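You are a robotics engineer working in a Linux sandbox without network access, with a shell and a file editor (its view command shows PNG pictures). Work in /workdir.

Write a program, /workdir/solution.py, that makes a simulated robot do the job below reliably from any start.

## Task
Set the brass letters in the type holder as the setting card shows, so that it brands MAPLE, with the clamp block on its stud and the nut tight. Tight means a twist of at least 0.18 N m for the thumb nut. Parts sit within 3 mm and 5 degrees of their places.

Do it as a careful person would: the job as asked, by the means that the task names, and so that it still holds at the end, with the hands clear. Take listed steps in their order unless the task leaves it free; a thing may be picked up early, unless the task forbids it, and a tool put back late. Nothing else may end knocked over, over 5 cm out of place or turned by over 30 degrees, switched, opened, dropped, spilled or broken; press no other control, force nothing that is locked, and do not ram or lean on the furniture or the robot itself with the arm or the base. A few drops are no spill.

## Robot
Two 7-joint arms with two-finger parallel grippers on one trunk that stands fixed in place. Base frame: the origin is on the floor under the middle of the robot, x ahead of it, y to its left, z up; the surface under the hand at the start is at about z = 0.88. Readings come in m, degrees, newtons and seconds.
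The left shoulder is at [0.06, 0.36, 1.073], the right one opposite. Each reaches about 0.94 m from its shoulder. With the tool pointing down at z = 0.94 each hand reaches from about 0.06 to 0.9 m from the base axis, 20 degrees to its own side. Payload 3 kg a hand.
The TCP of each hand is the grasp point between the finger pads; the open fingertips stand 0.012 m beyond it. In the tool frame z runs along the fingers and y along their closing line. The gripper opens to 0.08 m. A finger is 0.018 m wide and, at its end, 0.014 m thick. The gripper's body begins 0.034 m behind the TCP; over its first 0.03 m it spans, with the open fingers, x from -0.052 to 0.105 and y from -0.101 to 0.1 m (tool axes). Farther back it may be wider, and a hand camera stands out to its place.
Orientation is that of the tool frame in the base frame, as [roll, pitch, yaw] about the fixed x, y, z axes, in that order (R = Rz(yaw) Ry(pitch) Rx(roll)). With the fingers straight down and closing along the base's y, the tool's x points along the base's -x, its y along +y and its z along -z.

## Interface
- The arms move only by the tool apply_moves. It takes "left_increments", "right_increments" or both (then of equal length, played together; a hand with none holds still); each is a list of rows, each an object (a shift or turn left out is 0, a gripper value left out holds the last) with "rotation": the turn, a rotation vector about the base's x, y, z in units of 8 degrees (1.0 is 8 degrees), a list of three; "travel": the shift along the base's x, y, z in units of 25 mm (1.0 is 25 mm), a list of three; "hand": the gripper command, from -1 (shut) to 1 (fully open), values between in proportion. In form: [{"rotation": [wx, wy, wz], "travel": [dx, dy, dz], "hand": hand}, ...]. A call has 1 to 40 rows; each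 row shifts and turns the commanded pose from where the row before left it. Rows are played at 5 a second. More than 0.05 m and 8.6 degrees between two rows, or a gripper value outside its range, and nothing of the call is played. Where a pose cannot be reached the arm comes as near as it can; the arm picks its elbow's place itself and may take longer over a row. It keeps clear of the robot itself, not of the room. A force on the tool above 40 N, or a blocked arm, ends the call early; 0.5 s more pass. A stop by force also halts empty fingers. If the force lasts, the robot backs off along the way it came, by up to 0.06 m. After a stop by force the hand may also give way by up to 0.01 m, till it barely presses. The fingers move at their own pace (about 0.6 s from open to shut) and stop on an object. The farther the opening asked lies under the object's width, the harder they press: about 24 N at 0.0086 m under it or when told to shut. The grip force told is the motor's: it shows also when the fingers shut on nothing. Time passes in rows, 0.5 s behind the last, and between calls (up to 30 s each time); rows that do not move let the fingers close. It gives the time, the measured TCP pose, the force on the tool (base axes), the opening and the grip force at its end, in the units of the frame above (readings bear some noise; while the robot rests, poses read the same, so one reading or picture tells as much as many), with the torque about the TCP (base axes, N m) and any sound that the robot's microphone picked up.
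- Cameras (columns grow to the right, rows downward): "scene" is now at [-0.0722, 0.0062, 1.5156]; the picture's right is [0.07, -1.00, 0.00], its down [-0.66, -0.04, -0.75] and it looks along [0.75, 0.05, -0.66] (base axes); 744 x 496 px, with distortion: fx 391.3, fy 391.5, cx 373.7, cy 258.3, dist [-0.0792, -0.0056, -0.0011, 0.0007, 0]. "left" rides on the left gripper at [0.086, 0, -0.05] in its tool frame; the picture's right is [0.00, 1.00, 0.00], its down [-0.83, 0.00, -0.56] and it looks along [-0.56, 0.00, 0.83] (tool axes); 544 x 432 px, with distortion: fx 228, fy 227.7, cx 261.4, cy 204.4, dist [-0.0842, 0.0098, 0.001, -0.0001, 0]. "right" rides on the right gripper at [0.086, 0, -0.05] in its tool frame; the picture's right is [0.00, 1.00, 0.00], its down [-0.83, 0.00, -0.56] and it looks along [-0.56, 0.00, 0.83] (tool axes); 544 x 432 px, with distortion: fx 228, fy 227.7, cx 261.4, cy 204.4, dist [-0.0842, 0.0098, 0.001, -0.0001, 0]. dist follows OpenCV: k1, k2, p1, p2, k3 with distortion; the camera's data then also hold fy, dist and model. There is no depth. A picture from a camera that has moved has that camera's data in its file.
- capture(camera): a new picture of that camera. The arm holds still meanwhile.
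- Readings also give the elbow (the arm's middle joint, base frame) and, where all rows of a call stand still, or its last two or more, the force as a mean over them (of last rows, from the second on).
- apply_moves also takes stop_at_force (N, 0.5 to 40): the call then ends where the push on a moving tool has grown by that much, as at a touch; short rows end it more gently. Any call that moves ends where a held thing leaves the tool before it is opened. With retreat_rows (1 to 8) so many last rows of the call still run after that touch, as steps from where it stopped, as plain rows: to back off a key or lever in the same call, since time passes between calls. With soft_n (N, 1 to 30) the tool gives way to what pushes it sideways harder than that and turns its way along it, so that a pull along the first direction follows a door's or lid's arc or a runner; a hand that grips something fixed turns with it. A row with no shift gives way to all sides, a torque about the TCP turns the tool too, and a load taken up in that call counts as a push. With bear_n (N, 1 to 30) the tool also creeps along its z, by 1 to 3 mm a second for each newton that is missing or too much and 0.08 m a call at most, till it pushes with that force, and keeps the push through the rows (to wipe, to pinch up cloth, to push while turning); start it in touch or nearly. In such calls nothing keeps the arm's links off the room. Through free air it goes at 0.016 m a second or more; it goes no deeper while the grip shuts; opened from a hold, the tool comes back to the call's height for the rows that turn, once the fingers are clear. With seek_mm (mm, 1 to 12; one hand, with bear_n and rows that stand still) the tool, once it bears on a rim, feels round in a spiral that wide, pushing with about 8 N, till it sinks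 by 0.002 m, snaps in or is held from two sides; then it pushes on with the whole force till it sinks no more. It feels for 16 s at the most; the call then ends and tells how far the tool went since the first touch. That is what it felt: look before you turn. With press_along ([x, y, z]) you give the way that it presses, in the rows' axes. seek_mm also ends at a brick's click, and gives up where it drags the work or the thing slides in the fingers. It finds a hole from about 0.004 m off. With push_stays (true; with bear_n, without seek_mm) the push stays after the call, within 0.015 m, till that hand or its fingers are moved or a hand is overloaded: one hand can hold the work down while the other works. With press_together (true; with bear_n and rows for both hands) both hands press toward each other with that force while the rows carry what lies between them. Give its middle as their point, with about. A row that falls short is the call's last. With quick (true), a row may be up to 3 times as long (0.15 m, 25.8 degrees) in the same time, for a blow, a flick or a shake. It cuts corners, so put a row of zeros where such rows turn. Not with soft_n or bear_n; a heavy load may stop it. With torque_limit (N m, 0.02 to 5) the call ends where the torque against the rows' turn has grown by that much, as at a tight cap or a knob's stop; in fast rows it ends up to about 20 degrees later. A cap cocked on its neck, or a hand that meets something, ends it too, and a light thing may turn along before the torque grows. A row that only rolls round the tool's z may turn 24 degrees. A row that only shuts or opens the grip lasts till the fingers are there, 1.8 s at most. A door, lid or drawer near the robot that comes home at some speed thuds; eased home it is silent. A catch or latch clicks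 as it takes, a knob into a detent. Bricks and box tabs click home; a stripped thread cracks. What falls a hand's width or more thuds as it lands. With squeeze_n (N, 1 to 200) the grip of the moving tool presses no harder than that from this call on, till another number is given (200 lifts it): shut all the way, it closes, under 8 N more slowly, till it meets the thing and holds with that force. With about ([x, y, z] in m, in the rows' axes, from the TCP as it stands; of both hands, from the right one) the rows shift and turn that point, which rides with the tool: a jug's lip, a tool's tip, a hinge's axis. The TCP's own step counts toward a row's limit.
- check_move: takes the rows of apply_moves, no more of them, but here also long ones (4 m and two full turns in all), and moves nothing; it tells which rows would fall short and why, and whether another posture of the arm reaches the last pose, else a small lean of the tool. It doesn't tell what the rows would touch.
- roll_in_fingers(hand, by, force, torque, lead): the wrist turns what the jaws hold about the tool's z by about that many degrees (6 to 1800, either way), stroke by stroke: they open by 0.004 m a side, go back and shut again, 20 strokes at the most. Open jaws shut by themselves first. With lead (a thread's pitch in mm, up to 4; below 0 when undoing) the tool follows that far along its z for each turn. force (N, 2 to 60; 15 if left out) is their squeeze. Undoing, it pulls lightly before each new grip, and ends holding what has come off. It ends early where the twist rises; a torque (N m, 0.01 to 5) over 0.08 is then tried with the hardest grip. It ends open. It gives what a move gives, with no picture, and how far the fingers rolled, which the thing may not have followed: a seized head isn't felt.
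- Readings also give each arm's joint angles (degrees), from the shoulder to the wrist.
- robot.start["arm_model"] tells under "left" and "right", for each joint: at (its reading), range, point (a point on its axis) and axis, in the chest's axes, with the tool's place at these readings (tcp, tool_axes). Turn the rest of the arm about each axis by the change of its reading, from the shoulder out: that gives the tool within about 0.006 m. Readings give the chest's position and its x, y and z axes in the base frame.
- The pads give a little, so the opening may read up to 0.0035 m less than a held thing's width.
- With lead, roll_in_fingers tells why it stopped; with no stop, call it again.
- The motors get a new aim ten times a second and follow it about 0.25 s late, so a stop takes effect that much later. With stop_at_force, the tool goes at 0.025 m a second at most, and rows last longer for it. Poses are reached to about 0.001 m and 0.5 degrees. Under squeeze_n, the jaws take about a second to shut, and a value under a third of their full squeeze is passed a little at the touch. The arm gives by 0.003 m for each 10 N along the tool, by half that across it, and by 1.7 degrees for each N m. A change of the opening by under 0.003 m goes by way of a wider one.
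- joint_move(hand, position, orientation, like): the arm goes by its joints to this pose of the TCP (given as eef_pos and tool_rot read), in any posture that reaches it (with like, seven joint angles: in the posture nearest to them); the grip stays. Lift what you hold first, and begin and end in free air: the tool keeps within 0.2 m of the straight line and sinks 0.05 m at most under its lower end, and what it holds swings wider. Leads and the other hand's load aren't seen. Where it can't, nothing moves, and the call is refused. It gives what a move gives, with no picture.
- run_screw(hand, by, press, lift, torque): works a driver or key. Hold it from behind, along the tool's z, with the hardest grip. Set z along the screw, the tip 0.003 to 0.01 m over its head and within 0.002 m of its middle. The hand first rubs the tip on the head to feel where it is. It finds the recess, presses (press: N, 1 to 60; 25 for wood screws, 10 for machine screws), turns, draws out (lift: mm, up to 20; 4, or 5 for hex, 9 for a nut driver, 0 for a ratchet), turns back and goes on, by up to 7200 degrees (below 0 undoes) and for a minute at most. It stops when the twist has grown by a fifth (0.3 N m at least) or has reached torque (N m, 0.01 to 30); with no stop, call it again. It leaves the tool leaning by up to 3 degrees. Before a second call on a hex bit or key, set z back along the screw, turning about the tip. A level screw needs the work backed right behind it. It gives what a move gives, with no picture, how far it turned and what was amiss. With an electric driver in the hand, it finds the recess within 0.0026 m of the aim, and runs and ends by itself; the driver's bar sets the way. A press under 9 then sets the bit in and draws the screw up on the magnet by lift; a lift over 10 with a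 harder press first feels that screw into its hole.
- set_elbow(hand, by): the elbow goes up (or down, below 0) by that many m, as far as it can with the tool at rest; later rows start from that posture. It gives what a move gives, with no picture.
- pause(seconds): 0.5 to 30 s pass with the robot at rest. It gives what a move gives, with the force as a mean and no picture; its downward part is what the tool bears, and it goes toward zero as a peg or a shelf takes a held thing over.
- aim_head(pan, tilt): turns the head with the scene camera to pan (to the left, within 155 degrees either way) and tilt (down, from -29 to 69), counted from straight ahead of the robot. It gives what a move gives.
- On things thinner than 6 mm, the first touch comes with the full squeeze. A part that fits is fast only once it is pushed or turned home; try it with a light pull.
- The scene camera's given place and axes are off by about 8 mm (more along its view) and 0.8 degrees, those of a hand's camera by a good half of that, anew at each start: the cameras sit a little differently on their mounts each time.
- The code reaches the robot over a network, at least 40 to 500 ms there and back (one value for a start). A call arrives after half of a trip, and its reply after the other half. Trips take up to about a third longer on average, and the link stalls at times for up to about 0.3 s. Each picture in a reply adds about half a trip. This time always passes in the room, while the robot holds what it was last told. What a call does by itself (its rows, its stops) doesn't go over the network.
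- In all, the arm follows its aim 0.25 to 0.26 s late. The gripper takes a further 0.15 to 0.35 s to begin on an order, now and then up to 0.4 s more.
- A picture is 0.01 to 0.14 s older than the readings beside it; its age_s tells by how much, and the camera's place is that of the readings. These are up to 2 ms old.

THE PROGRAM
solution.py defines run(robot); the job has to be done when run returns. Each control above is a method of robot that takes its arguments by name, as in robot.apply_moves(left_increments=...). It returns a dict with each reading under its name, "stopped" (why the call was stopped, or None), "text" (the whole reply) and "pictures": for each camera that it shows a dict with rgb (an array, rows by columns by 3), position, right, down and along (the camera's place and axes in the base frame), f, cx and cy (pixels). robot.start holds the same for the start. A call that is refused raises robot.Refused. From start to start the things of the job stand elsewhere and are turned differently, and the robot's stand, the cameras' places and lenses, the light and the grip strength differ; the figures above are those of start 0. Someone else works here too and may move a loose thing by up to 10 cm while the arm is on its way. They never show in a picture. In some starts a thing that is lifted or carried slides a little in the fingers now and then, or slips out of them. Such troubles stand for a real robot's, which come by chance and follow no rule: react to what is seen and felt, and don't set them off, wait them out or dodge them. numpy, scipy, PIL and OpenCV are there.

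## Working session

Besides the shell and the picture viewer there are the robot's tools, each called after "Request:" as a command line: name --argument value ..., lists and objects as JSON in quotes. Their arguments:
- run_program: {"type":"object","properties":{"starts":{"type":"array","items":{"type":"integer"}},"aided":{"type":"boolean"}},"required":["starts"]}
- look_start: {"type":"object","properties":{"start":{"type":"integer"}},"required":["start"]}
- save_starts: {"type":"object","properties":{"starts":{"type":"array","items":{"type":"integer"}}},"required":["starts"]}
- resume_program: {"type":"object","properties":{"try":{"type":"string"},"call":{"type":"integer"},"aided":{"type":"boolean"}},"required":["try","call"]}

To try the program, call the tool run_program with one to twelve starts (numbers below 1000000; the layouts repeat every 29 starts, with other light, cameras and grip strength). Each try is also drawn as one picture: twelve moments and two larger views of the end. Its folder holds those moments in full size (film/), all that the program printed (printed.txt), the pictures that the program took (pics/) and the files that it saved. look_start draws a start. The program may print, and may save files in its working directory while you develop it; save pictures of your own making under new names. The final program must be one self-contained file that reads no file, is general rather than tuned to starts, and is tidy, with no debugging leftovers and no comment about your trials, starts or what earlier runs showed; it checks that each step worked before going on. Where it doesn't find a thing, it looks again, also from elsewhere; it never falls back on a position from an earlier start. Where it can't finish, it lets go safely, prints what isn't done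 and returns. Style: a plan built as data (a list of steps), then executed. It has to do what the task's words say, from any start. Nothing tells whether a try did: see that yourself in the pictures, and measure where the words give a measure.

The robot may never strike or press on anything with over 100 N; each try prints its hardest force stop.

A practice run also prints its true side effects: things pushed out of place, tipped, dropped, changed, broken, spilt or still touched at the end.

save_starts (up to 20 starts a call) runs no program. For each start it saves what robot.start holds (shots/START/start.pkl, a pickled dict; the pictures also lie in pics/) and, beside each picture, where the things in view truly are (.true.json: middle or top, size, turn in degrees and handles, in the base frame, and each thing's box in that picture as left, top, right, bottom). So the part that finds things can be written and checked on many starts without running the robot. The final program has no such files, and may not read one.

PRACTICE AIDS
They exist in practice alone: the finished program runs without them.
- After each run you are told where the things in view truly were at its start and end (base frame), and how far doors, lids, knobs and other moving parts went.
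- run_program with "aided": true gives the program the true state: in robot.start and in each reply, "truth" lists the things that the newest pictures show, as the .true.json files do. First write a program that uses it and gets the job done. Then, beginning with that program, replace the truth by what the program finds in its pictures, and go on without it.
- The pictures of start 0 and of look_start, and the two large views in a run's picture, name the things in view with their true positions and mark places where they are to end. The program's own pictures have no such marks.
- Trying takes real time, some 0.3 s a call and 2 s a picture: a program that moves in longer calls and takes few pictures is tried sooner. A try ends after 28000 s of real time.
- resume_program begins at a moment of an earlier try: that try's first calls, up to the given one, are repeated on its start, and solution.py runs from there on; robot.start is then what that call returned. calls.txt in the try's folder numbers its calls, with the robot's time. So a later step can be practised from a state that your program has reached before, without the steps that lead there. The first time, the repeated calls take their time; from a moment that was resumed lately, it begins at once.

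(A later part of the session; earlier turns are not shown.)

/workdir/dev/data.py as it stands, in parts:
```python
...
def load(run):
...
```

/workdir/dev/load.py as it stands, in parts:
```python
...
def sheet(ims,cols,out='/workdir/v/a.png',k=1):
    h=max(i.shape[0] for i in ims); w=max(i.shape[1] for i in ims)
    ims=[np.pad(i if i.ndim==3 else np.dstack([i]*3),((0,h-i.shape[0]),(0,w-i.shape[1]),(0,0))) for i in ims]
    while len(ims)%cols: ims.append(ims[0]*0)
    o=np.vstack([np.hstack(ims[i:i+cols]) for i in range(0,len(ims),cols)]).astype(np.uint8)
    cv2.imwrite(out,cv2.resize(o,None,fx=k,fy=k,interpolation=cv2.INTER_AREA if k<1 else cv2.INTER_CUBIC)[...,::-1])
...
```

View /workdir/start0/pics/000_scene.png

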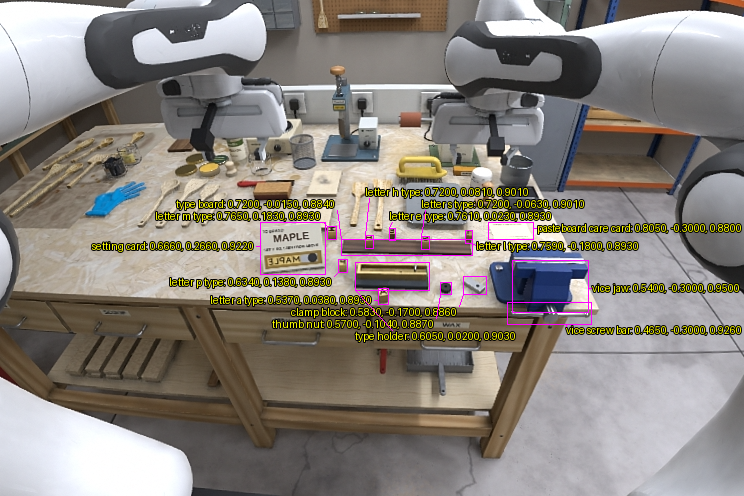

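```bash
cd /workdir && cat dev/ex5.py dev/ex6.py dev/ex3.py; for r in 008_start7 009_start11 007_start7; do echo == $r; tail -n 45 runs/$r/printed.txt | cut -c1-260; done
```

```text
def tr(s,n):
    t=s.get(n); print('  TRUE',None if t is None else (t['centre'],t['yaw'],t['tilt'],t['foot_top_z']),s['type holder']['centre'],s['type holder']['yaw'])
def extra(a): print('   >>',[l for l in a.last['text'].split('\n') if not l.startswith(('left','right_','right joints','chest','head','clock'))])
def run(robot):
    T={t['name']:t for t in robot.start['truth']}
    H=np.array(T['type holder']['centre']); H[2]=0.88; hy=T['type holder']['yaw']
    def W(u,v,z): return H+Rz(hy)@np.array([u,v,z])
    L=Arm(robot,'left'); a=Arm(robot,'right')
    L.go([0.3,0.62,1.17])
    t=T['clamp block']; c=np.array(t['centre'])
    yaw=(t['yaw']+180+100)%360-100
    g=np.array([c[0],c[1],0.892+0.012-0.006])
    a.go([*g[:2],0.97],yaw,grip=0.034); a.go(g+[0,0,0.02]); a.go(g,step=0.004,stop_at_force=6,tag='down')
    a.grip(0,squeeze_n=40); a.go([*g[:2],0.96],tag='lift'); tr(a.snap('held'),t['name'])
    q=W(0.0535-0.0095,0,0.022+0.018)
    a.go(q+[0,0,0.04],hy+180); a.go(q+[0,0,0.03]); a.fine(q+[0,0,0.03],0.0006); tr(a.snap('over'),t['name'])
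    a.go(q+[0,0,0.007],step=0.002,stop_at_force=4,tag='insert'); tr(a.snap('in'),t['name'])
    if a.p[2]>q[2]+0.009:
        a.send([{}]*3,bear_n=6,seek_mm=4); a.sync(); a.show('seek',q); extra(a); tr(a.snap('sought'),t['name'])
    a.grip(0.03); a.go([*a.p[:2],0.97]); tr(a.snap('set'),t['name'])
    c=np.array(T['thumb nut']['centre']); g=np.array([c[0],c[1],0.88+0.012+0.003])
    a.go([*g[:2],0.97],45,grip=0.038); a.go(g+[0,0,0.02]); a.go(g,step=0.004,stop_at_force=6,tag='down')
    a.grip(0,squeeze_n=40); a.go([*g[:2],0.96],tag='lift'); tr(a.snap('held'),'thumb nut')
    q=W(0.0535,0,0.046+0.015)
    a.go(q+[0,0,0.02],30); a.go(q+[0,0,0.005]); a.fine(q+[0,0,0.005],0.0006); tr(a.snap('over'),'thumb nut')
    a.go(q-[0,0,0.008],step=0.002,stop_at_force=4,tag='insert'); tr(a.snap('in'),'thumb nut')
    a.send([{}]*3,bear_n=5,seek_mm=3); a.sync(); a.show('seek',q); extra(a); tr(a.snap('sought'),'thumb nut')
    for i in range(8):
        a.last=robot.roll_in_fingers(hand='right',by=[360,720,1800][min(i,2)],force=15,torque=0.3,lead=0.8); a.sync(); a.show('roll',q); extra(a); tr(a.snap('rolled'),'thumb nut')
        if i>0 and 'twist' in a.last['text']: break
    a.go([*a.p[:2],0.98]); tr(a.snap('end'),'thumb nut')
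def run(robot):
    T={t['name']:t for t in robot.start['truth']}
    H=np.array(T['type holder']['centre']); H[2]=0.88; hy=T['type holder']['yaw']
    def W(u,v,z): return H+Rz(hy)@np.array([u,v,z])
    L=Arm(robot,'left'); a=Arm(robot,'right')
    a.show=L.show=lambda *x:None
    L.go([0.3,0.62,1.17])
    def chk(p,yaw,tilt):
        rows=[];R0=a.aimR;n=6;d=np.array(p)-a.aim
        for i in range(1,n+1):
            R1=down(a.yaw+(yaw-a.yaw)*i/n,a.tilt+(tilt-a.tilt)*i/n)
            rows.append({'travel':(d/n/0.025).tolist(),'rotation':(Rot.from_matrix(R1@R0.T).as_rotvec(degrees=True)/8).tolist()}); R0=R1
        t=time.time(); r=robot.check_move(right_increments=rows); print(round(time.time()-t,2),{k:v for k,v in r.items()})
    chk(W(0,0,0.05),90,0); chk(W(0,0,0.05),300,0); chk([1.0,0,0.9],0,0); chk(W(0.13,-0.03,0.025),180,58); chk(W(0.13,-0.03,0.025),0,58)
    for (u,v,z,yaw,tilt) in [(0.1,0.1,0.22,0,0),(0,0.1,0.16,0,-15),(0.05,0,0.14,80,0),(0.05,0,0.14,-80,0),(0.27,0.03,0.22,0,0),(0.33,0.0,0.22,0,0),(0.22,-0.04,0.16,-80,-10),(0.3,-0.05,0.2,180,0),(0.3,0.0,0.2,0,-20)]:
        a.go(W(u,v,z),yaw,tilt,still=2); a.snap('v')
    a.go([0.36,-0.45,1.17],0,0)
    for (u,v,z,yaw,tilt) in [(-0.1,0.1,0.22,0,0),(0,0.1,0.16,0,-15),(-0.05,0,0.14,80,0),(-0.05,0,0.14,-80,0),(-0.25,0.1,0.2,0,0),(-0.15,0.05,0.12,85,-15)]:
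        L.go(W(u,v,z),yaw,tilt,still=2); L.snap('c')
    LOG[0]['T']=T; pickle.dump(LOG,open('log.pkl','wb'))
def run(robot):
    b=Bot(robot)
    T={t['name']:t for t in robot.start['truth']}
    H=np.array(T['type holder']['centre']); H[2]=0.88; hy=T['type holder']['yaw']+90
    def W(u,v,z): return H+Rz(hy)@np.array([v,-u,z])
    def go(h,p,R,grip=None):
        rows=b.rows(h,p,R,grip)
        while len(rows)>38:
            b.last=robot.apply_moves(**{h+'_increments':rows[:30]}); rows=b.rows(h,p,R,grip)
        b.last=robot.apply_moves(**{h+'_increments':rows+[{},{}]})
        e=(b.pose(h)[0]-p)*1000
        if np.linalg.norm(e)>5 or b.last['stopped']: print(h,np.round(p,3),'err',np.round(e,1),b.last['stopped'])
    SH={'left':np.array([0.06,0.36]),'right':np.array([0.06,-0.36])}
    def park(h):
        p,R=b.pose(h); go(h,[p[0],p[1],1.15],None)
        go(h,np.array([0.30,0.62,1.17]) if h=='left' else np.array([0.36,-0.45,1.17]),down(0))
    def look(h,q,yaw,height,tilt=0,ahead=0.035,tag=''):
        R=down(yaw,tilt); cam=np.array([q[0],q[1],0.88+height])-Rz(yaw)@np.array([ahead,0,0])
        go(h,cam-R@np.array([0.086,0,-0.05]),R); b.snap(h,tag)
    park('left'); park('right'); b.snap('scene','scene')
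    things=[t for n,t in T.items() if n.startswith('letter') or n in('clamp block','thumb nut')]
    for h in('right','left'):
        s=1 if h=='left' else -1
        look(h,W(-s*0.1,0.04,0),hy,0.27,ahead=0.07,tag='survey')
        look(h,W(0,0.0,0),hy,0.2,tilt=-15,ahead=0.1,tag='cal')
        look(h,W(-s*0.02,0.0,0),hy+80,0.17,tag='cal')
        look(h,W(-s*0.02,0.0,0),hy-80,0.17,tag='cal')
        for t in things:
            c=np.array(t['centre'])
            if min(SH,key=lambda k:np.linalg.norm(SH[k]-c[:2]))!=h: continue
            far=np.linalg.norm(SH[h]-c[:2])>0.75
            look(h,c,hy,0.15,tilt=-12 if far else 0,tag=t['name'])
            if t['tilt']>0 or np.random.rand()<0.4:
                for a in ([80,-80] if t['tilt']>0 else [np.random.uniform(-80,80)]):
                    look(h,c,hy+a,0.15,ahead=0.08,tag=t['name'])
        park(h)
    for l in b.log: l['T']=T
    b.save()
== 008_start7
203 go [0.5538, -0.1691, 0.971] [1.8, -0.1, 1.0] r [0.3, -0.2, -0.3] F [0.4, 0.3, 0.4] M [0.01, -0.05, 0.02] w 0.0341 0.1 
204 go [0.5527, -0.1668, 0.9197] [0.7, 2.2, 1.7] r [-0.4, 0.1, -0.3] F [1.4, 3.0, 2.2] M [-0.48, 0.2, -0.01] w 0.0341 0.0 
205  fine [0.5521, -0.1677, 0.9182] [0.1, 1.3, 0.2] r [-1.2, 0.4, -0.2] F [3.8, 6.8, 3.0] M [-0.72, 0.4, 0.04] w 0.0341 0.0 
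206  fine [0.5521, -0.1679, 0.9177] [0.1, 1.1, -0.3] r [-1.4, 0.4, -0.2] F [4.7, 9.3, 3.6] M [-0.93, 0.48, -0.01] w 0.0341 0.0 
208  fine [0.5526, -0.1681, 0.9179] [0.6, 0.9, -0.1] r [-1.4, 0.3, -0.4] F [3.6, 9.2, 3.3] M [-0.85, 0.43, -0.15] w 0.0341 0.0 
209  fine [0.5525, -0.1682, 0.9177] [0.5, 0.8, -0.3] r [-1.5, 0.3, -0.3] F [4.5, 11.8, 0.3] M [-0.96, 0.38, -0.12] w 0.0341 0.1 
210 down [0.5525, -0.1691, 0.9166] [0.5, -0.1, 18.6] r [-2.3, 0.5, -0.5] F [1.1, 1.1, 0.9] M [-0.02, -0.01, 0.01] w 0.0341 0.1 stopped in row 3 (right hand): the force on the tool changed by as much as 
212 grip [0.5524, -0.1686, 0.9172]  r [-1.9, 0.4, -0.4] F [0.0, -0.2, -0.2] M [-0.04, 0.03, -0.02] w 0.0001 18.3 
213 lift [0.5515, -0.1688, 0.9605] [-0.5, 0.2, 0.5] r [0.5, -0.1, 0.1] F [0.1, -0.2, 0.3] M [-0.01, 0.01, 0.02] w 0.0001 17.9 
  TRUE ([0.552, -0.169, 0.886], -125.0, 0, [0.88, 0.892])
216 go [0.5047, -0.0237, 0.9611] [-0.3, -0.3, 1.1] r [0.3, 0.2, 0.1] F [0.4, -0.2, 0.7] M [-0.02, -0.02, -0.03] w 0.0001 18.7 
217 go [0.5047, -0.0236, 0.9508] [-0.3, -0.2, 0.8] r [0.4, 0.3, 0.0] F [0.1, -0.2, 0.6] M [0.05, 0.01, 0.01] w 0.0001 18.0 
218  fine [0.5048, -0.0236, 0.9509] [-0.2, -0.2, 0.9] r [0.4, 0.2, 0.0] F [0.7, -0.8, 0.7] M [0.0, 0.0, -0.04] w 0.0001 18.4 
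  TRUE ([0.552, -0.169, 0.886], -125.0, 0, [0.88, 0.892])
221 insert [0.5052, -0.0225, 0.9384] [0.2, 0.9, 11.4] r [0.3, 0.3, 0.0] F [0.3, 0.1, -0.2] M [0.0, -0.04, 0.03] w 0.0001 18.8 stopped in row 9 (right hand): the force on the tool changed by as much as 
  TRUE ([0.552, -0.169, 0.886], -125.0, 0, [0.88, 0.892])
227 seek [0.5005, -0.0225, 0.938] [-4.5, 0.9, 18.0] r [0.0, 0.0, -0.6] F [-0.3, 0.3, -0.6] M [0.02, 0.03, -0.01] w 0.0139 0.1 stopped in row 3 (right hand): the force on the tool passed its limit at 40
   >> ['the right tool went since the first touch: [-0.0048, 0.0, -0.0001]', 'stops so far: 2, the hardest at 40 N', 'stopped in row 3 (right hand): the force on the tool passed its limit at 40 N (the readings are from after the stop); the commanded pose is no
  TRUE ([0.552, -0.169, 0.886], -125.0, 0, [0.88, 0.892])
229 grip [0.5008, -0.0226, 0.938]  r [0.1, -0.0, -0.6] F [-0.3, -0.6, 1.0] M [-0.05, 0.04, -0.01] w 0.0299 0.1 
230 go [0.5004, -0.0223, 0.97] [-0.4, 0.3, 0.0] r [0.1, -0.0, -0.1] F [0.1, 0.2, -0.2] M [0.01, 0.0, -0.02] w 0.0299 0.1 
  TRUE ([0.552, -0.169, 0.886], -125.0, 0, [0.88, 0.892])
234 go [0.5051, -0.1007, 0.9704] [0.1, 0.3, 0.4] r [-0.1, -0.2, 0.1] F [-0.1, 0.0, 0.7] M [0.02, -0.03, 0.02] w 0.038 0.1 
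237 go [0.5052, -0.1002, 0.9697] [0.2, 0.8, -0.3] r [0.1, 0.1, 0.0] F [0.1, 0.2, -0.3] M [-0.01, 0.02, 0.01] w 0.038 0.0 
239 go [0.5056, -0.1013, 0.9161] [0.6, -0.3, 1.1] r [0.1, 0.1, -0.1] F [-0.4, 0.0, -0.7] M [-0.02, -0.04, 0.03] w 0.038 0.0 
240  fine [0.5056, -0.1013, 0.9147] [0.6, -0.3, -0.3] r [0.1, 0.1, -0.1] F [1.0, 0.4, 0.2] M [-0.05, 0.02, 0.02] w 0.038 0.1 
241  fine [0.5045, -0.1002, 0.9148] [-0.5, 0.8, -0.2] r [0.1, 0.1, -0.1] F [-1.0, 0.3, -0.8] M [0.03, -0.01, -0.03] w 0.038 0.0 
242  fine [0.5044, -0.1013, 0.9146] [-0.6, -0.3, -0.4] r [0.1, 0.1, -0.1] F [0.6, 0.2, 0.5] M [0.02, -0.02, 0.01] w 0.038 0.0 
244  fine [0.5045, -0.1001, 0.9158] [-0.5, 0.9, 0.8] r [0.1, 0.1, -0.1] F [0.5, -0.8, -0.2] M [-0.03, 0.02, 0.01] w 0.038 0.0 
246 down [0.5043, -0.1, 0.8953] [-0.7, 1.0, 0.3] r [0.1, 0.1, -0.1] F [0.1, 0.1, -0.5] M [0.02, -0.02, 0.03] w 0.038 0.0 
247 grip [0.5043, -0.1001, 0.8953]  r [0.1, 0.1, -0.1] F [-0.5, 0.0, 0.0] M [0.0, -0.02, 0.02] w 0.025 22.9 
249 lift [0.5044, -0.1015, 0.9598] [-0.6, -0.5, -0.2] r [0.2, -0.1, -0.1] F [1.0, -0.3, -0.8] M [-0.03, -0.05, -0.01] w 0.025 23.5 
  TRUE ([0.504, -0.102, 0.951], 81.0, 0, [0.944, 0.958])
251 go [0.5038, -0.0322, 0.9608] [-1.2, 0.7, -0.2] r [0.2, -0.1, -0.0] F [0.1, -0.6, -0.6] M [0.02, 0.0, 0.01] w 0.025 23.5 
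252 go [0.5046, -0.0321, 0.9459] [-0.4, 0.8, -0.1] r [0.2, -0.1, -0.1] F [-0.6, 0.2, -1.1] M [0.03, 0.03, 0.0] w 0.025 23.1 
253  fine [0.5047, -0.0322, 0.9459] [-0.3, 0.7, -0.1] r [0.2, -0.1, -0.1] F [0.7, 0.1, -0.2] M [0.03, 0.01, 0.02] w 0.025 23.1 
254  fine [0.5048, -0.0332, 0.9472] [-0.2, -0.3, 1.2] r [0.2, -0.1, -0.1] F [0.2, 0.5, -0.7] M [-0.01, -0.02, 0.01] w 0.025 23.1 
256  fine [0.5047, -0.0332, 0.9454] [-0.3, -0.3, -0.6] r [0.2, -0.1, -0.1] F [-0.9, -0.9, -0.3] M [-0.02, 0.0, 0.03] w 0.025 22.9 
257  fine [0.5055, -0.0322, 0.9461] [0.5, 0.7, 0.1] r [0.2, -0.1, -0.1] F [0.7, 0.4, -1.3] M [0.0, 0.01, 0.01] w 0.025 23.0 
  TRUE ([0.506, -0.033, 0.938], 81.0, 0, [0.931, 0.945])
259 insert [0.5056, -0.0326, 0.9416] [0.6, 0.3, 8.6] r [0.2, -0.1, -0.1] F [0.1, 0.3, -0.2] M [-0.01, 0.02, 0.0] w 0.025 23.1 stopped in row 4 (right hand): the force on the tool changed by as much as 
  TRUE ([0.506, -0.034, 0.933], 81.0, 0, [0.926, 0.94])
== 009_start11
  TRUE ([0.605, -0.033, 0.933], 178.0, 0, [0.925, 0.94]) [0.605, 0.02, 0.903] -90.0
51 seek [0.6041, -0.0338, 0.9356] [-0.9, -0.3, -5.4] r [-0.2, 0.1, 0.0] F [1.2, 0.6, 0.5] M [-0.01, -0.08, -0.02] w 0.0249 43.8 stopped in row 3 (right hand): it sank and bears again, or is held from two
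   >> ['the right tool went since the first touch: [0.0, -0.0008, -0.0056]', 'stopped in row 3 (right hand): it sank and bears again, or is held from two sides; the commanded pose is now the measured one']
  TRUE ([0.605, -0.034, 0.927], 178.0, 0, [0.92, 0.934]) [0.605, 0.02, 0.903] -90.0
81 roll [0.6046, -0.0336, 0.9348] [-0.4, -0.1, -6.2] r [-0.6, 0.1, -0.4] F [-0.2, -0.7, 0.4] M [0.02, 0.03, 0.0] w 0.0396 0.0 
   >> ['fingers rolled: 360.0', 'strokes: 4']
  TRUE ([0.605, -0.034, 0.926], 178.0, 0, [0.919, 0.933]) [0.605, 0.02, 0.903] -90.0
136 roll [0.6049, -0.0336, 0.9341] [-0.1, -0.1, -6.9] r [-1.6, -0.3, -1.1] F [0.2, 0.5, -0.5] M [0.0, 0.0, 0.02] w 0.0405 0.0 
   >> ['fingers rolled: 720.0', 'strokes: 6']
  TRUE ([0.605, -0.034, 0.924], 180.0, 0, [0.917, 0.931]) [0.605, 0.02, 0.903] -90.0
206 roll [0.6045, -0.0336, 0.9323] [-0.5, -0.1, -8.7] r [-0.6, -1.6, -132.3] F [-0.3, -0.5, -0.3] M [-0.02, -0.03, 0.04] w 0.0397 0.0 
   >> ['fingers rolled: 1030.0', 'strokes: 7']
  TRUE ([0.605, -0.034, 0.921], -117.0, 0, [0.914, 0.928]) [0.605, 0.02, 0.903] -90.0
274 roll [0.6052, -0.0351, 0.9321] [0.2, -1.6, -8.9] r [-1.3, -1.6, -132.9] F [0.7, -0.2, -0.4] M [0.0, -0.02, 0.0] w 0.0393 0.0 
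   >> ['fingers rolled: 900.0', 'strokes: 6']
  TRUE ([0.604, -0.034, 0.921], 163.0, 0, [0.914, 0.928]) [0.605, 0.02, 0.903] -90.0
343 roll [0.6044, -0.0357, 0.9311] [-0.6, -2.2, -9.9] r [-2.0, -1.0, -133.1] F [-0.3, -0.3, 0.1] M [0.03, -0.01, 0.0] w 0.0404 0.0 
   >> ['fingers rolled: 900.0', 'strokes: 6']
  TRUE ([0.605, -0.034, 0.921], 162.0, 0, [0.914, 0.928]) [0.605, 0.02, 0.903] -90.0
411 roll [0.604, -0.0344, 0.9313] [-1.0, -0.9, -9.7] r [-2.1, -1.8, -132.8] F [-0.4, -0.2, 0.2] M [-0.02, 0.03, 0.01] w 0.0404 0.0 
   >> ['fingers rolled: 720.0', 'strokes: 7']
  TRUE ([0.604, -0.035, 0.921], 156.0, 0, [0.914, 0.928]) [0.605, 0.019, 0.903] -91.0
452 roll [0.604, -0.0349, 0.9315] [-1.0, -1.4, -9.5] r [-1.5, 0.6, -42.2] F [-0.1, 0.1, -0.1] M [0.01, 0.02, 0.02] w 0.0397 0.0 the twist at the wrist rose to the torque asked for
   >> ['fingers rolled: 267.0', 'strokes: 4', 'stopped: the twist at the wrist rose to the torque asked for']
  TRUE ([0.604, -0.035, 0.921], 155.0, 0, [0.914, 0.928]) [0.605, 0.019, 0.903] -91.0
Traceback (most recent call last):
  File "solution.py", line 82, in run
    a.go([*a.p[:2],0.98]); tr(a.snap('end'),'thumb nut')
    ~~~~^^^^^^^^^^^^^^^^^
  File "solution.py", line 35, in go
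    for i in range(0,len(rows),40): s.send(rows[i:i+40],**kw)
                                    ~~~~~~^^^^^^^^^^^^^^^^^^^
  File "solution.py", line 24, in send
    s.last=s.r.apply_moves(**{s.h+'_increments':rows},**kw)
           ~~~~~~~~~~~~~~~^^^^^^^^^^^^^^^^^^^^^^^^^^^^^^^^^
Refused: row 1 steps farther than a row can; nothing moved
== 007_start7
90 grip [0.5723, 0.0114, 0.9072]  r [-0.2, -0.2, -0.2] F [-0.4, -0.5, 1.1] M [-0.01, 0.02, 0.01] w 0.0216 23.9 
91 lift [0.571, 0.0107, 0.962] [-2.0, -1.4, 2.0] r [-0.2, -0.2, -0.2] F [-0.5, 0.0, -0.5] M [0.01, -0.05, 0.0] w 0.0216 23.1 
95 go [0.5053, 0.0294, 0.9666] [2.3, 0.9, -1.4] r [0.1, -0.2, 0.3] F [0.5, 0.0, -0.5] M [-0.01, -0.03, 0.0] w 0.0216 23.1 
96 go [0.5056, 0.0299, 0.9408] [2.6, 1.4, -2.2] r [0.2, -0.2, 0.3] F [0.3, 0.4, -0.5] M [-0.01, -0.02, 0.01] w 0.0216 23.4 
97  fine [0.5036, 0.0303, 0.9425] [0.6, 1.8, -0.5] r [0.1, -0.2, 0.3] F [-0.1, -0.5, -1.0] M [-0.02, 0.0, 0.01] w 0.0216 23.3 
98  fine [0.5026, 0.0285, 0.9435] [-0.4, 0.0, 0.5] r [0.1, -0.2, 0.3] F [0.5, -0.7, -0.7] M [-0.03, -0.01, -0.01] w 0.0216 22.8 
100  fine [0.5027, 0.0285, 0.9435] [-0.3, 0.0, 0.5] r [0.1, -0.2, 0.3] F [0.2, 0.8, -1.5] M [0.02, 0.0, -0.01] w 0.0216 23.1 
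  TRUE ([0.503, 0.03, 0.93], -90.0, 1, [0.916, 0.944])
101 insert [0.5027, 0.0282, 0.9413] [-0.3, -0.3, 12.3] r [0.1, -0.2, -0.2] F [0.0, -0.3, -0.4] M [0.0, 0.01, 0.0] w 0.0216 23.1 stopped in row 3 (right hand): the force on the tool changed by as much as 
106 seek [0.5051, 0.0272, 0.9292] [2.1, -1.3, 1.2] r [0.0, 0.2, -0.1] F [-0.1, -0.1, 0.6] M [0.01, -0.01, -0.02] w 0.0216 22.7 stopped in row 3 (right hand): it sank and bears again, or is held from two
   >> ['the right tool went since the first touch: [0.0023, -0.0008, -0.0121]', 'stopped in row 3 (right hand): it sank and bears again, or is held from two sides; the commanded pose is now the measured one']
  TRUE ([0.505, 0.029, 0.916], -90.0, 0, [0.902, 0.929])
108 go [0.5052, 0.0272, 0.9292] [0.1, 0.0, 0.2] r [0.1, 0.2, -0.1] F [-0.1, 0.3, 0.3] M [-0.03, -0.02, 0.01] w 0.0216 22.6 
110 slide [0.5052, 0.034, 0.9294] [0.1, -2.2, 0.4] r [-0.2, 0.3, -0.2] F [-1.4, -5.1, 1.2] M [-0.06, -0.03, 0.03] w 0.0216 23.1 
  u -14.000000000000002 -12.499999999999993
112 grip [0.5052, 0.0338, 0.9294]  r [-0.2, 0.2, -0.1] F [-0.7, 0.6, 0.8] M [0.0, -0.02, -0.03] w 0.0316 0.0 
113 go [0.5041, 0.0334, 0.9704] [-1.1, -0.4, 0.4] r [0.0, 0.1, -0.2] F [-0.2, -0.5, 0.0] M [-0.02, -0.01, 0.0] w 0.0316 0.1 
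  TRUE ([0.505, 0.035, 0.915], -90.0, 0, [0.902, 0.929])
116 go [0.6678, -0.0634, 0.9697] [-1.8, 0.8, -0.3] r [0.0, -0.0, -0.1] F [0.3, 0.8, 0.0] M [0.0, 0.01, -0.01] w 0.0333 0.0 
118 go [0.67, -0.0626, 0.9269] [0.4, 1.6, 0.9] r [0.1, -0.1, -0.2] F [-0.5, 0.1, 0.1] M [-0.01, 0.02, 0.0] w 0.0333 0.1 
120 down [0.6697, -0.0633, 0.9059] [0.1, 0.9, -0.1] r [0.0, -0.0, -0.2] F [-1.0, 0.0, 0.1] M [0.03, -0.02, 0.02] w 0.0333 0.1 
121 grip [0.6698, -0.0632, 0.9061]  r [0.0, -0.1, -0.2] F [0.9, -0.5, -1.1] M [-0.02, 0.0, 0.01] w 0.0215 22.7 
122 lift [0.6697, -0.0645, 0.961] [0.1, -0.3, 1.0] r [0.0, -0.1, -0.2] F [-0.7, -0.1, -1.6] M [-0.01, 0.01, 0.01] w 0.0215 23.0 
125 go [0.5074, 0.0066, 0.9681] [-0.6, -0.4, 0.1] r [-0.0, 0.1, 0.4] F [-0.6, -0.1, -1.9] M [-0.04, 0.02, 0.0] w 0.0215 23.4 
126 go [0.5077, 0.0074, 0.9426] [-0.3, 0.4, -0.4] r [0.0, 0.1, -0.1] F [-0.2, -0.3, -1.3] M [-0.04, 0.03, 0.0] w 0.0215 23.5 
127  fine [0.5078, 0.0075, 0.9428] [-0.2, 0.5, -0.2] r [0.0, 0.1, -0.1] F [-0.2, 0.0, -0.7] M [-0.02, 0.03, 0.02] w 0.0215 23.1 
128  fine [0.5091, 0.0074, 0.9434] [1.1, 0.4, 0.4] r [0.0, 0.1, -0.1] F [0.5, 0.9, -1.0] M [0.03, -0.02, 0.01] w 0.0215 23.2 
130  fine [0.508, 0.0063, 0.9431] [0.0, -0.7, 0.1] r [0.0, 0.1, -0.1] F [-0.1, 0.1, -1.7] M [0.02, -0.04, 0.0] w 0.0215 23.2 
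131  fine [0.508, 0.0064, 0.943] [0.0, -0.6, -0.0] r [0.0, 0.1, -0.1] F [0.7, -0.6, -1.5] M [-0.01, 0.0, 0.0] w 0.0215 22.4 
  TRUE ([0.508, 0.008, 0.93], -90.0, 0, [0.917, 0.944])
133 insert [0.5081, 0.0071, 0.9402] [0.1, 0.1, 11.2] r [0.0, 0.1, -0.1] F [-0.5, -0.1, 0.8] M [-0.04, -0.01, -0.02] w 0.0215 22.9 stopped in row 3 (right hand): the force on the tool changed by as much as 
139 seek [0.5048, 0.0059, 0.9281] [-3.2, -1.1, 0.1] r [0.0, -0.1, 0.0] F [-0.2, 0.7, -0.7] M [0.0, 0.02, -0.04] w 0.0215 23.4 stopped in row 3 (right hand): it sank and bears again, or is held from two
   >> ['the right tool went since the first touch: [-0.0032, -0.0012, -0.012]', 'stopped in row 3 (right hand): it sank and bears again, or is held from two sides; the commanded pose is now the measured one']
  TRUE ([0.505, 0.007, 0.916], -90.0, 0, [0.902, 0.929])
140 go [0.5048, 0.0058, 0.9288] [0.0, -0.1, -0.2] r [0.1, -0.1, -0.0] F [0.7, 0.1, -1.0] M [0.0, -0.01, 0.0] w 0.0215 22.8 
142 slide [0.5053, 0.0126, 0.9285] [0.5, -2.3, -0.5] r [-0.1, -0.1, -0.1] F [0.4, -4.6, -1.0] M [-0.11, 0.03, 0.01] w 0.0215 22.5 
  u 7.4 9.000000000000007
144 grip [0.5051, 0.0123, 0.9282]  r [0.0, -0.1, 0.0] F [0.7, 0.9, 0.1] M [-0.01, 0.02, -0.01] w 0.0315 0.1 
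146 go [0.5052, 0.0126, 0.9704] [0.1, 0.3, 0.4] r [-0.0, -0.1, -0.1] F [-0.3, 0.2, 0.2] M [-0.02, 0.05, 0.01] w 0.0315 0.0 
  TRUE ([0.505, 0.014, 0.915], -90.0, 0, [0.902, 0.929])
148 go [0.5054, -0.0292, 0.9602] [0.4, 0.8, 0.2] r [0.1, -0.1, -0.1] F [-0.1, 0.9, 0.2] M [0.01, -0.03, 0.01] w 0.0315 0.0 
152 go [0.5554, -0.0094, 0.9606] [0.4, 0.6, 0.6] r [-0.1, -0.1, -0.0] F [0.0, 0.1, 0.3] M [0.01, -0.02, -0.01] w 0.0315 0.0 
155 go [0.5352, 0.0009, 0.9601] [0.2, 0.9, 0.1] r [-0.1, -0.2, -0.3] F [-0.5, 0.1, -0.2] M [0.01, 0.0, 0.03] w 0.0315 0.1 
159 go [0.4753, 0.0004, 0.9599] [0.3, 0.4, -0.1] r [-0.0, 0.3, 0.0] F [0.4, 0.1, 0.0] M [0.01, 0.01, 0.0] w 0.0315 0.0 
162 go [0.506, 0.0215, 0.9599] [1.0, 1.5, -0.1] r [0.0, 0.2, -0.1] F [0.1, -0.2, 0.3] M [-0.02, 0.03, -0.02] w 0.0315 0.0 
```

```bash
cd /workdir && cat /tmp/t1.py /tmp/t3.py /tmp/t6.py; ls runs/009_start11 runs/009_start11/pics | head -40
```

```text
import sys; sys.path.insert(0,'/workdir/dev')
from load import *
S=module('c')
def err(t,T,per=360):
    if t is None: return None
    d=(t.foot[:2]-T['centre'][:2])*1000; return f"{d[0]:.1f},{d[1]:.1f},{S.wrap(t.yaw-T['yaw'],per):.1f} s{t.score:.2f}"
import json
for s in range(20):
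    d=pickle.load(open(f'shots/{s}/start.pkl','rb')); T={t['name']:t for f in glob.glob(f'shots/{s}/pics/*.true.json') for t in json.load(open(f))['things']}
    t0=time.time(); h=S.find_holder([S.View(d['pictures']['scene'])],np.array([.55,0,0]),.75); print(s,err(h,T['type holder']),round(time.time()-t0,1),end=' | ')
print()
for r in data.RUNS:
    L=data.load(r); T=L[0]['T']
    V=[view(S,l) for l in L if l['tag'] in('survey','cal')]
    V=[V[0],V[4],V[1],V[2],V[3]] if not r.endswith('18') else V[4:]
    t0=time.time(); h=S.stud_ahead(S.find_holder(V,np.array(T['type holder']['centre'])+.02,.15),V)
    T['v']=dict(centre=h.to_base([.32,-.01,0]),yaw=h.yaw)
    print(r,err(h,T['type holder']),*[(n,err(S.find_fixture(n,V,h,[h]),T[k])) for n,k in[('board','type board'),('card','setting card'),('vice','v')]],round(time.time()-t0,1))
import sys; sys.path.insert(0,'/workdir/dev')
from load import *
S=module('e')
N={'clamp':'clamp block','nut':'thumb nut',**{c:f'letter {c.lower()} type' for c in 'AEHLMPS'}}
def err(t,T,per=360):
    d=(t.foot[:2]-T['centre'][:2])*1000; return f"{d[0]:.1f},{d[1]:.1f},{S.wrap(t.yaw-T['yaw'],per):.1f} s{t.score:.2f}"
for r in sys.argv[1:]:
    r='005_start'+r; L=data.load(r); T=L[0]['T']
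    V=[view(S,l) for l in L if l['tag'] in('survey','cal')]
    V=[V[0],V[4],V[1],V[2],V[3]] if not r.endswith('18') else V[4:]
    h=S.stud_ahead(S.find_holder(V,np.array(T['type holder']['centre'])+.02,.15),V)
    B=S.Bench(h); B.map_fixtures(V); print(r,[err(f,T['setting card']) for f in B.fixtures if f.name=='card'],len(B.fixtures))
    rec=[];t0=time.time();n=0;miss=[]
    for i,l in enumerate(L):
        if 'c' not in l: continue
        v=view(S,l); F=B.spot(v); n+=1; got=set()
        for t in F:
            k=min(N,key=lambda k:S.span(T[N[k]]['centre'],t.foot)); tt=T[N[k]]; d=S.span(tt['centre'],t.foot); got.add(k) if d<.012 else 0
            ok=(t.name==k and not tt['tilt'] and abs(t.foot[2]-tt['foot_top_z'][0])<.002) or (t.name=='block' and tt['tilt'])
            if ok and d<.006: rec.append((t.name if len(t.name)>1 else 'letter',t.sight,d*1000,abs(S.wrap(t.yaw-tt['yaw'],90 if t.name=='block' else 1e-3 if k=='nut' else 180 if k in 'HS' else 360)),t.score))
            else: print('  ?',i,t.name,'near',k,round(d*1000),f'z{t.foot[2]:.3f} s{t.score:.2f} sight{t.sight:.2f}',np.round(h.to_own(t.foot)[:2],2))
        for k in N:
            tt=T[N[k]]; t=S.Thing(k,np.array([*tt['centre'][:2],tt['foot_top_z'][0]]),tt['yaw'])
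            if k not in got and v.shows(t) and v.sight(t.middle)<.33: miss.append((i,k,round(v.sight(t.middle),2)))
    print('  miss',miss,'time/view',round((time.time()-t0)/n,1))
    for k in('letter','block','clamp','nut'):
        for lo,hi in((0,.2),(.2,.6)):
            a=np.array([x[2:] for x in rec if x[0]==k and lo<x[1]<hi])
            if len(a): print('  ',k,hi,len(a),'d',np.round([np.median(a[:,0]),a[:,0].max()],1),'yaw',np.round([np.median(a[:,1]),a[:,1].max()],1),'s',np.round([a[:,2].min(),np.median(a[:,2])],2),end=';')
        print()
import sys; sys.path.insert(0,'/workdir/dev')
from load import *
S=module('e'); ims=[]
for r in data.RUNS:
    L=data.load(r); T=L[0]['T']
    mk=lambda n,k:S.Thing(n,np.array([*T[k]['centre'][:2],T[k]['foot_top_z'][0]]),T[k]['yaw'])
    for k,t in T.items():
        if not t.get('tilt') or 'letter' not in k: continue
        B=S.Bench(mk('holder','type holder')); B.loose=[mk(n[7].upper(),n) for n in T if n.startswith('letter') and not T[n]['tilt']]
        V=[view(S,l) for l in L if l['tag']==k]; t0=time.time()
        for VV in (V[:1],V[:2],V):
            b=S.turned_to_face(S.fit_block(np.array([*t['centre'][:2],.88])+[.002,-.002,0],VV,B.brass()),VV)
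            print(r,k,t['yaw'],np.round((b.foot-t['centre'])*1000,1)[:2],round(b.yaw,1),np.round(np.array(b.size)*1000,1),b.face,round(b.score,2),round(time.time()-t0,1))
        for v in V:
            c=v.project(b.middle); im=cv2.resize(cv2.getRectSubPix(v.rgb,(85,85),tuple(c)),None,fx=3,fy=3,interpolation=cv2.INTER_CUBIC)
            f=lambda p:np.int32((p-c+42.5)*3-.5)
            cv2.polylines(im,[f(v.outline(b.to_base(b.body())))],True,(255,0,0)); cv2.circle(im,f(v.project(b.to_base([b.size[0]/2+.001,0,b.size[2]]))),4,(0,0,255),-1); ims.append(im)
sheet(ims,6)
runs/009_start11:
calls.txt
film
film.png
log.pkl
pics
printed.txt
solution.py

runs/009_start11/pics:
000_left.json
000_left.png
000_right.json
000_right.png
000_scene.json
000_scene.png
009_right.json
009_right.png
012_right.json
012_right.png
015_right.json
015_right.png
017_right.json
017_right.png
021_right.json
021_right.png
029_right.json
029_right.png
035_right.json
035_right.png
037_right.json
037_right.png
040_right.json
040_right.png
043_right.json
043_right.png
046_right.json
046_right.png
049_right.json
049_right.png
```

```bash
cd /workdir && export OMP_NUM_THREADS=1 && (python /tmp/t3.py 2 4 7 > /tmp/o1 2>&1 & python /tmp/t3.py 9 15 18 > /tmp/o2 2>&1; wait); cat /tmp/o1 /tmp/o2 | cut -c1-250; python /tmp/t6.py
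```

```text
005_start2 ['0.6,0.0,-0.8 s0.87'] 4
  ? 2 block near S 1 z0.888 s0.74 sight0.47 [0.08 0.12]
  ? 2 block near P 2 z0.880 s0.74 sight0.37 [-0.07  0.07]
  ? 5 block near S 4 z0.888 s0.78 sight0.14 [0.08 0.12]
  ? 8 block near S 4 z0.888 s0.74 sight0.49 [0.08 0.11]
  ? 10 block near S 1 z0.888 s0.61 sight0.34 [0.08 0.11]
  ? 17 block near S 2 z0.888 s0.74 sight0.47 [0.08 0.11]
  miss [] time/view 3.5
   letter 0.2 15 d [0.3 0.6] yaw [0.5 1.4] s [0.9  0.95];   letter 0.6 48 d [0.5 1.1] yaw [0.6 3.4] s [0.76 0.9 ];
   block 0.2 3 d [1.2 1.3] yaw [0.4 0.5] s [0.74 0.77];   block 0.6 9 d [0.7 1.6] yaw [1.2 2.7] s [0.79 0.81];
   clamp 0.2 2 d [0.5 0.5] yaw [0.2 0.3] s [0.87 0.87];   clamp 0.6 7 d [0.4 1. ] yaw [0.2 0.5] s [0.73 0.76];
   nut 0.2 1 d [0.6 0.6] yaw [0. 0.] s [0.68 0.68];   nut 0.6 8 d [0.7 1.7] yaw [0. 0.] s [0.8  0.85];
005_start4 ['0.1,-0.3,0.3 s0.90'] 4
  ? 2 block near S 1 z0.888 s0.75 sight0.47 [0.08 0.12]
  ? 2 block near M 6 z0.880 s0.78 sight0.34 [0.06 0.06]
  ? 8 block near S 5 z0.888 s0.72 sight0.40 [0.08 0.11]
  ? 12 block near S 2 z0.888 s0.71 sight0.32 [0.08 0.11]
  ? 16 block near S 2 z0.888 s0.77 sight0.48 [0.08 0.12]
  ? 16 block near M 7 z0.880 s0.79 sight0.36 [0.07 0.06]
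  miss [(1, 'M', 0.28)] time/view 4.1
   letter 0.2 13 d [0.4 1.6] yaw [0.5 2.1] s [0.88 0.95];   letter 0.6 41 d [0.6 2.8] yaw [0.7 1.6] s [0.8  0.89];
   block 0.2 6 d [2.  5.3] yaw [0.8 1.1] s [0.76 0.8 ];   block 0.6 18 d [1.3 5.1] yaw [1.5 5.5] s [0.68 0.84];
   clamp 0.2 2 d [0.6 0.7] yaw [0.2 0.3] s [0.76 0.81];   clamp 0.6 6 d [0.7 1.1] yaw [0.1 0.5] s [0.84 0.87];
   nut 0.2 5 d [0.3 0.4] yaw [0. 0.] s [0.6  0.77];   nut 0.6 9 d [0.6 0.8] yaw [0. 0.] s [0.73 0.78];
005_start7 ['-0.3,-0.4,-0.2 s0.90'] 4
  ? 2 block near S 1 z0.888 s0.63 sight0.48 [0.08 0.11]
  ? 4 block near M 3 z0.880 s0.78 sight0.40 [0.08 0.17]
  ? 10 block near M 5 z0.880 s0.67 sight0.43 [0.08 0.17]
  ? 11 block near M 4 z0.880 s0.74 sight0.40 [0.08 0.17]
  ? 14 block near M 3 z0.880 s0.83 sight0.54 [0.08 0.17]
  ? 17 block near M 4 z0.880 s0.82 sight0.47 [0.08 0.17]
  ? 20 block near M 1 z0.880 s0.69 sight0.31 [0.08 0.16]
  ? 22 block near M 3 z0.880 s0.72 sight0.35 [0.08 0.17]
  miss [] time/view 3.9
   letter 0.2 21 d [0.3 0.7] yaw [0.5 1.5] s [0.93 0.96];   letter 0.6 59 d [0.4 1.4] yaw [0.9 3. ] s [0.76 0.88];

   clamp 0.2 2 d [0.8 0.9] yaw [0.1 0.1] s [0.86 0.86];   clamp 0.6 10 d [1.2 2. ] yaw [0.1 0.5] s [0.66 0.84];
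   nut 0.2 4 d [0.7 0.9] yaw [0. 0.] s [0.7  0.76];   nut 0.6 8 d [0.6 0.8] yaw [0. 0.] s [0.7  0.82];
005_start9 ['0.6,0.4,0.4 s0.73'] 4
  ? 2 block near S 1 z0.888 s0.78 sight0.49 [0.08 0.12]
  ? 2 block near A 2 z0.888 s0.79 sight0.52 [0.04 0.14]
  ? 2 block near M 2 z0.880 s0.79 sight0.42 [-0.12  0.06]
  ? 10 block near S 2 z0.888 s0.78 sight0.48 [0.08 0.12]
  ? 10 block near A 3 z0.888 s0.80 sight0.51 [0.04 0.14]
  ? 10 block near M 3 z0.880 s0.79 sight0.40 [-0.12  0.06]
  ? 18 block near L 7 z0.880 s0.69 sight0.31 [-0.04  0.15]
  miss [] time/view 4.3
   letter 0.2 16 d [0.2 0.5] yaw [0.1 1.5] s [0.9  0.96];   letter 0.6 46 d [0.5 1.3] yaw [0.9 2.7] s [0.8  0.89];
   block 0.2 4 d [2.1 2.6] yaw [3.  3.3] s [0.75 0.8 ];   block 0.6 9 d [3.2 4.5] yaw [2.4 6.1] s [0.61 0.7 ];
   clamp 0.2 1 d [0.4 0.4] yaw [0.3 0.3] s [0.87 0.87];   clamp 0.6 5 d [1.1 2. ] yaw [0.6 0.8] s [0.77 0.86];
   nut 0.2 1 d [0.5 0.5] yaw [0. 0.] s [0.73 0.73];   nut 0.6 6 d [0.6 0.7] yaw [0. 0.] s [0.84 0.9 ];
005_start15 ['0.6,-0.2,0.1 s0.90'] 4
  ? 2 block near S 2 z0.888 s0.77 sight0.49 [0.08 0.12]
  ? 5 block near M 1 z0.880 s0.68 sight0.25 [0.08 0.06]
  ? 7 block near M 1 z0.880 s0.69 sight0.24 [0.08 0.06]
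  ? 9 block near L 3 z0.880 s0.71 sight0.48 [-0.1   0.17]
  ? 10 block near M 1 z0.880 s0.64 sight0.28 [0.08 0.06]
  ? 12 block near S 3 z0.888 s0.81 sight0.45 [0.08 0.11]
  ? 15 block near S 1 z0.888 s0.75 sight0.50 [0.08 0.12]
  miss [(5, 'A', 0.19), (7, 'nut', 0.22)] time/view 3.8
   letter 0.2 22 d [0.2 0.6] yaw [0.2 1.1] s [0.85 0.96];   letter 0.6 45 d [0.4 0.9] yaw [0.9 3.8] s [0.8  0.87];
   block 0.2 4 d [2.4 3.8] yaw [25.7 26.2] s [0.67 0.74];   block 0.6 9 d [3.  4.5] yaw [22.3 26. ] s [0.63 0.72];
   clamp 0.2 1 d [0.5 0.5] yaw [0.2 0.2] s [0.86 0.86];   clamp 0.6 8 d [0.7 0.9] yaw [0.4 0.8] s [0.85 0.88];
   nut 0.2 2 d [0.4 0.5] yaw [0. 0.] s [0.74 0.8 ];   nut 0.6 7 d [0.3 0.4] yaw [0. 0.] s [0.72 0.8 ];
005_start18 ['-0.3,0.1,0.0 s0.90'] 4
  ? 1 L near L 18 z0.880 s0.76 sight0.55 [-0.02  0.08]
  ? 1 M near M 19 z0.880 s0.83 sight0.45 [0.18 0.08]
  ? 1 E near E 18 z0.880 s0.92 sight0.35 [ 0.18 -0.  ]
  ? 1 block near L 53 z0.892 s0.64 sight0.51 [-0.05  0.03]
  ? 1 block near L 70 z0.892 s0.69 sight0.40 [0.05 0.03]
  ? 1 block near L 47 z0.892 s0.61 sight0.43 [0.02 0.03]
  ? 1 clamp near clamp 18 z0.880 s0.67 sight0.37 [0.13 0.02]
  ? 1 nut near nut 18 z0.880 s0.66 sight0.43 [0.12 0.07]
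  ? 2 A near A 21 z0.880 s0.88 sight0.54 [-0.14  0.06]
  ? 2 M near M 20 z0.880 s0.84 sight0.46 [0.18 0.08]
  ? 2 L near L 19 z0.880 s0.81 sight0.41 [-0.02  0.08]
  ? 2 E near E 19 z0.880 s0.91 sight0.35 [ 0.18 -0.  ]
  ? 2 block near S 21 z0.888 s0.75 sight0.49 [0.07 0.13]
  ? 2 block near A 39 z0.880 s0.62 sight0.42 [-0.09  0.03]
  ? 2 block near L 74 z0.892 s0.62 sight0.31 [0.06 0.03]
  ? 2 clamp near clamp 18 z0.880 s0.84 sight0.33 [0.13 0.02]
  ? 2 nut near nut 19 z0.880 s0.69 sight0.38 [0.12 0.06]
  ? 3 A near A 21 z0.880 s0.88 sight0.54 [-0.14  0.06]
  ? 3 M near M 19 z0.880 s0.84 sight0.46 [0.18 0.08]
  ? 3 L near L 19 z0.880 s0.80 sight0.41 [-0.02  0.08]
  ? 3 E near E 18 z0.880 s0.91 sight0.35 [ 0.18 -0.  ]
  ? 3 block near S 21 z0.888 s0.77 sight0.49 [0.07 0.13]
  ? 3 block near A 38 z0.880 s0.60 sight0.42 [-0.09  0.03]
  ? 3 block near L 73 z0.892 s0.69 sight0.31 [0.05 0.03]
  ? 3 block near L 58 z0.892 s0.59 sight0.36 [-0.05  0.03]
  ? 3 clamp near clamp 18 z0.880 s0.84 sight0.32 [0.13 0.02]
  ? 3 nut near nut 18 z0.880 s0.68 sight0.38 [0.12 0.06]
  ? 4 A near A 21 z0.880 s0.88 sight0.54 [-0.14  0.06]
  ? 4 M near M 20 z0.880 s0.83 sight0.46 [0.18 0.08]
  ? 4 L near L 19 z0.880 s0.80 sight0.41 [-0.02  0.08]
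  ? 4 E near E 19 z0.880 s0.90 sight0.35 [ 0.18 -0.  ]
  ? 4 block near S 21 z0.888 s0.76 sight0.49 [0.07 0.13]
  ? 4 block near A 38 z0.880 s0.60 sight0.42 [-0.09  0.03]
  ? 4 block near L 57 z0.892 s0.59 sight0.36 [-0.05  0.03]
  ? 4 clamp near clamp 18 z0.880 s0.84 sight0.32 [0.13 0.02]
  ? 4 nut near nut 19 z0.880 s0.66 sight0.38 [0.12 0.07]
  ? 6 block near M 2 z0.880 s0.78 sight0.54 [0.2  0.07]
  ? 6 block near S 1 z0.888 s0.75 sight0.48 [0.08 0.12]
  ? 9 M near M 74 z0.880 s0.88 sight0.32 [0.27 0.09]
  ? 15 M near M 74 z0.880 s0.91 sight0.20 [0.27 0.09]
  ? 16 M near M 74 z0.880 s0.90 sight0.27 [0.27 0.09]
  ? 17 M near M 74 z0.880 s0.88 sight0.36 [0.27 0.09]
  ? 18 block near S 3 z0.888 s0.77 sight0.36 [0.08 0.12]
  ? 19 block near M 76 z0.880 s0.71 sight0.33 [0.27 0.09]
  ? 24 block near E 1 z0.880 s0.81 sight0.49 [ 0.19 -0.02]
  miss [(2, 'clamp', 0.32), (3, 'clamp', 0.32), (4, 'clamp', 0.32), (9, 'M', 0.24), (15, 'M', 0.15), (16, 'M', 0.19), (17, 'M', 0.23), (19, 'M', 0.19), (20, 'M', 0.29)] time/view 4.7
   letter 0.2 19 d [0.4 1.1] yaw [0.5 1.4] s [0.86 0.96];   letter 0.6 45 d [0.6 1.3] yaw [0.8 2.7] s [0.81 0.89];

   clamp 0.2 5 d [0.4 0.5] yaw [0.6 0.8] s [0.85 0.88];   clamp 0.6 4 d [0.2 0.7] yaw [0.5 0.9] s [0.84 0.88];
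   nut 0.2 5 d [0.6 0.8] yaw [0. 0.] s [0.59 0.83];   nut 0.6 7 d [0.6 0.8] yaw [0. 0.] s [0.77 0.86];
005_start2 letter e type -100.0 [-0.3  0.5] -10.3 [24.9 15.7 20. ] False 0.74 0.3
005_start2 letter e type -100.0 [-0.8  0.5] -10.2 [25.1 15.4 21.1] False 0.76 0.9
005_start2 letter e type -100.0 [-1.   0.3] -10.2 [24.6 14.9 21.9] False 0.76 1.8
005_start4 letter e type -93.0 [-0.5 -0.5] -3.8 [25.  15.1 20. ] True 0.86 0.3
005_start4 letter e type -93.0 [-0.9  0.1] -4.1 [25.  15.4 21.6] True 0.82 0.9
005_start4 letter e type -93.0 [-1.5  0.3] -2.5 [25.  15.2 22.9] True 0.83 1.9
005_start4 letter m type 178.0 [3.1 0. ] 88.8 [22.6 22.8 20. ] False 0.86 0.3
005_start4 letter m type 178.0 [2.5 0.1] 88.4 [21.8 21.6 22.7] False 0.73 0.9
005_start4 letter m type 178.0 [0.7 0.2] 88.6 [21.5 25.2 22.7] False 0.77 1.7
005_start9 letter l type -168.0 [-1.6  0.2] 14.6 [23.  21.2 20. ] False 0.81 0.3
005_start9 letter l type -168.0 [-0.6  0.2] 14.7 [24.9 21.6 14.5] False 0.82 0.8
005_start9 letter l type -168.0 [-0.6  0.1] 14.4 [25.3 21.4 14.5] False 0.79 1.6
005_start15 letter a type 9.0 [ 2.6 -0.4] 74.1 [22.3 22.8 20. ] False 0.74 0.3
005_start15 letter a type 9.0 [ 2.7 -0.4] -17.0 [23.2 22.1 19.6] False 0.69 0.9
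005_start15 letter a type 9.0 [ 2.4 -0.5] -17.2 [23.2 21.8 19.9] False 0.71 1.7
```

```bash
cd /workdir && cat > /tmp/t7.py <<'E'
import sys; sys.path.insert(0,'/workdir/dev')
from load import *
ims=[]
for r,tags in(('007_start7',['over']),('009_start11',['over']),('006_start10',['over','held'])):
    L=pickle.load(open(f'runs/{r}/log.pkl','rb')); print(r,[l['tag'] for l in L])
    ims+=[l['pic']['rgb'] for l in L if l['tag'] in tags][-2:]
sheet(ims,3)
E
python /tmp/t7.py; grep -n -i "left the\|lift" runs/006_start10/printed.txt | cut -c1-220
```

```text
007_start7 ['over', 'set', 'over', 'sought', 'set', 'over', 'sought', 'set', 'over', 'sought', 'set', 'over', 'sought', 'set', 'row', 'row', 'row', 'row', 'row']
009_start11 ['held', 'over', 'in', 'sought', 'set', 'held', 'over', 'in', 'sought', 'rolled', 'rolled', 'rolled', 'rolled', 'rolled', 'rolled', 'rolled']
006_start10 ['held', 'over', 'set', 'held', 'over', 'set', 'held']
8:14 lift [0.4357, -0.0584, 0.9612] [0.3, 0.3, 1.2] r [0.2, -0.1, 0.2] F [-0.3, -0.3, -0.6] M [0.01, -0.02, -0.02] w 0.0214 43.2  
27:40 lift [0.6652, 0.0903, 0.9606] [-0.1, 0.2, 0.6] r [0.1, 0.1, -0.1] F [-0.3, -0.1, -0.9] M [0.0, 0.0, 0.04] w 0.0215 42.7  
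44:60 lift [0.5032, 0.3016, 0.9617] [-0.1, -0.4, 1.7] r [0.2, 0.1, 0.0] F [0.5, -0.3, -0.2] M [0.0, 0.0, -0.02] w 0.0012 0.0  
46:61 go [0.5038, 0.3006, 0.9618] [-2.4, 153.6, -6.2] r [0.1, 0.1, 10.0] F [1.3, -1.4, -0.9] M [0.08, -0.02, 0.01] w 0.0 31.6 stopped in row 1 (right hand): the held thing left the tool; the commanded pose is now the mea
```

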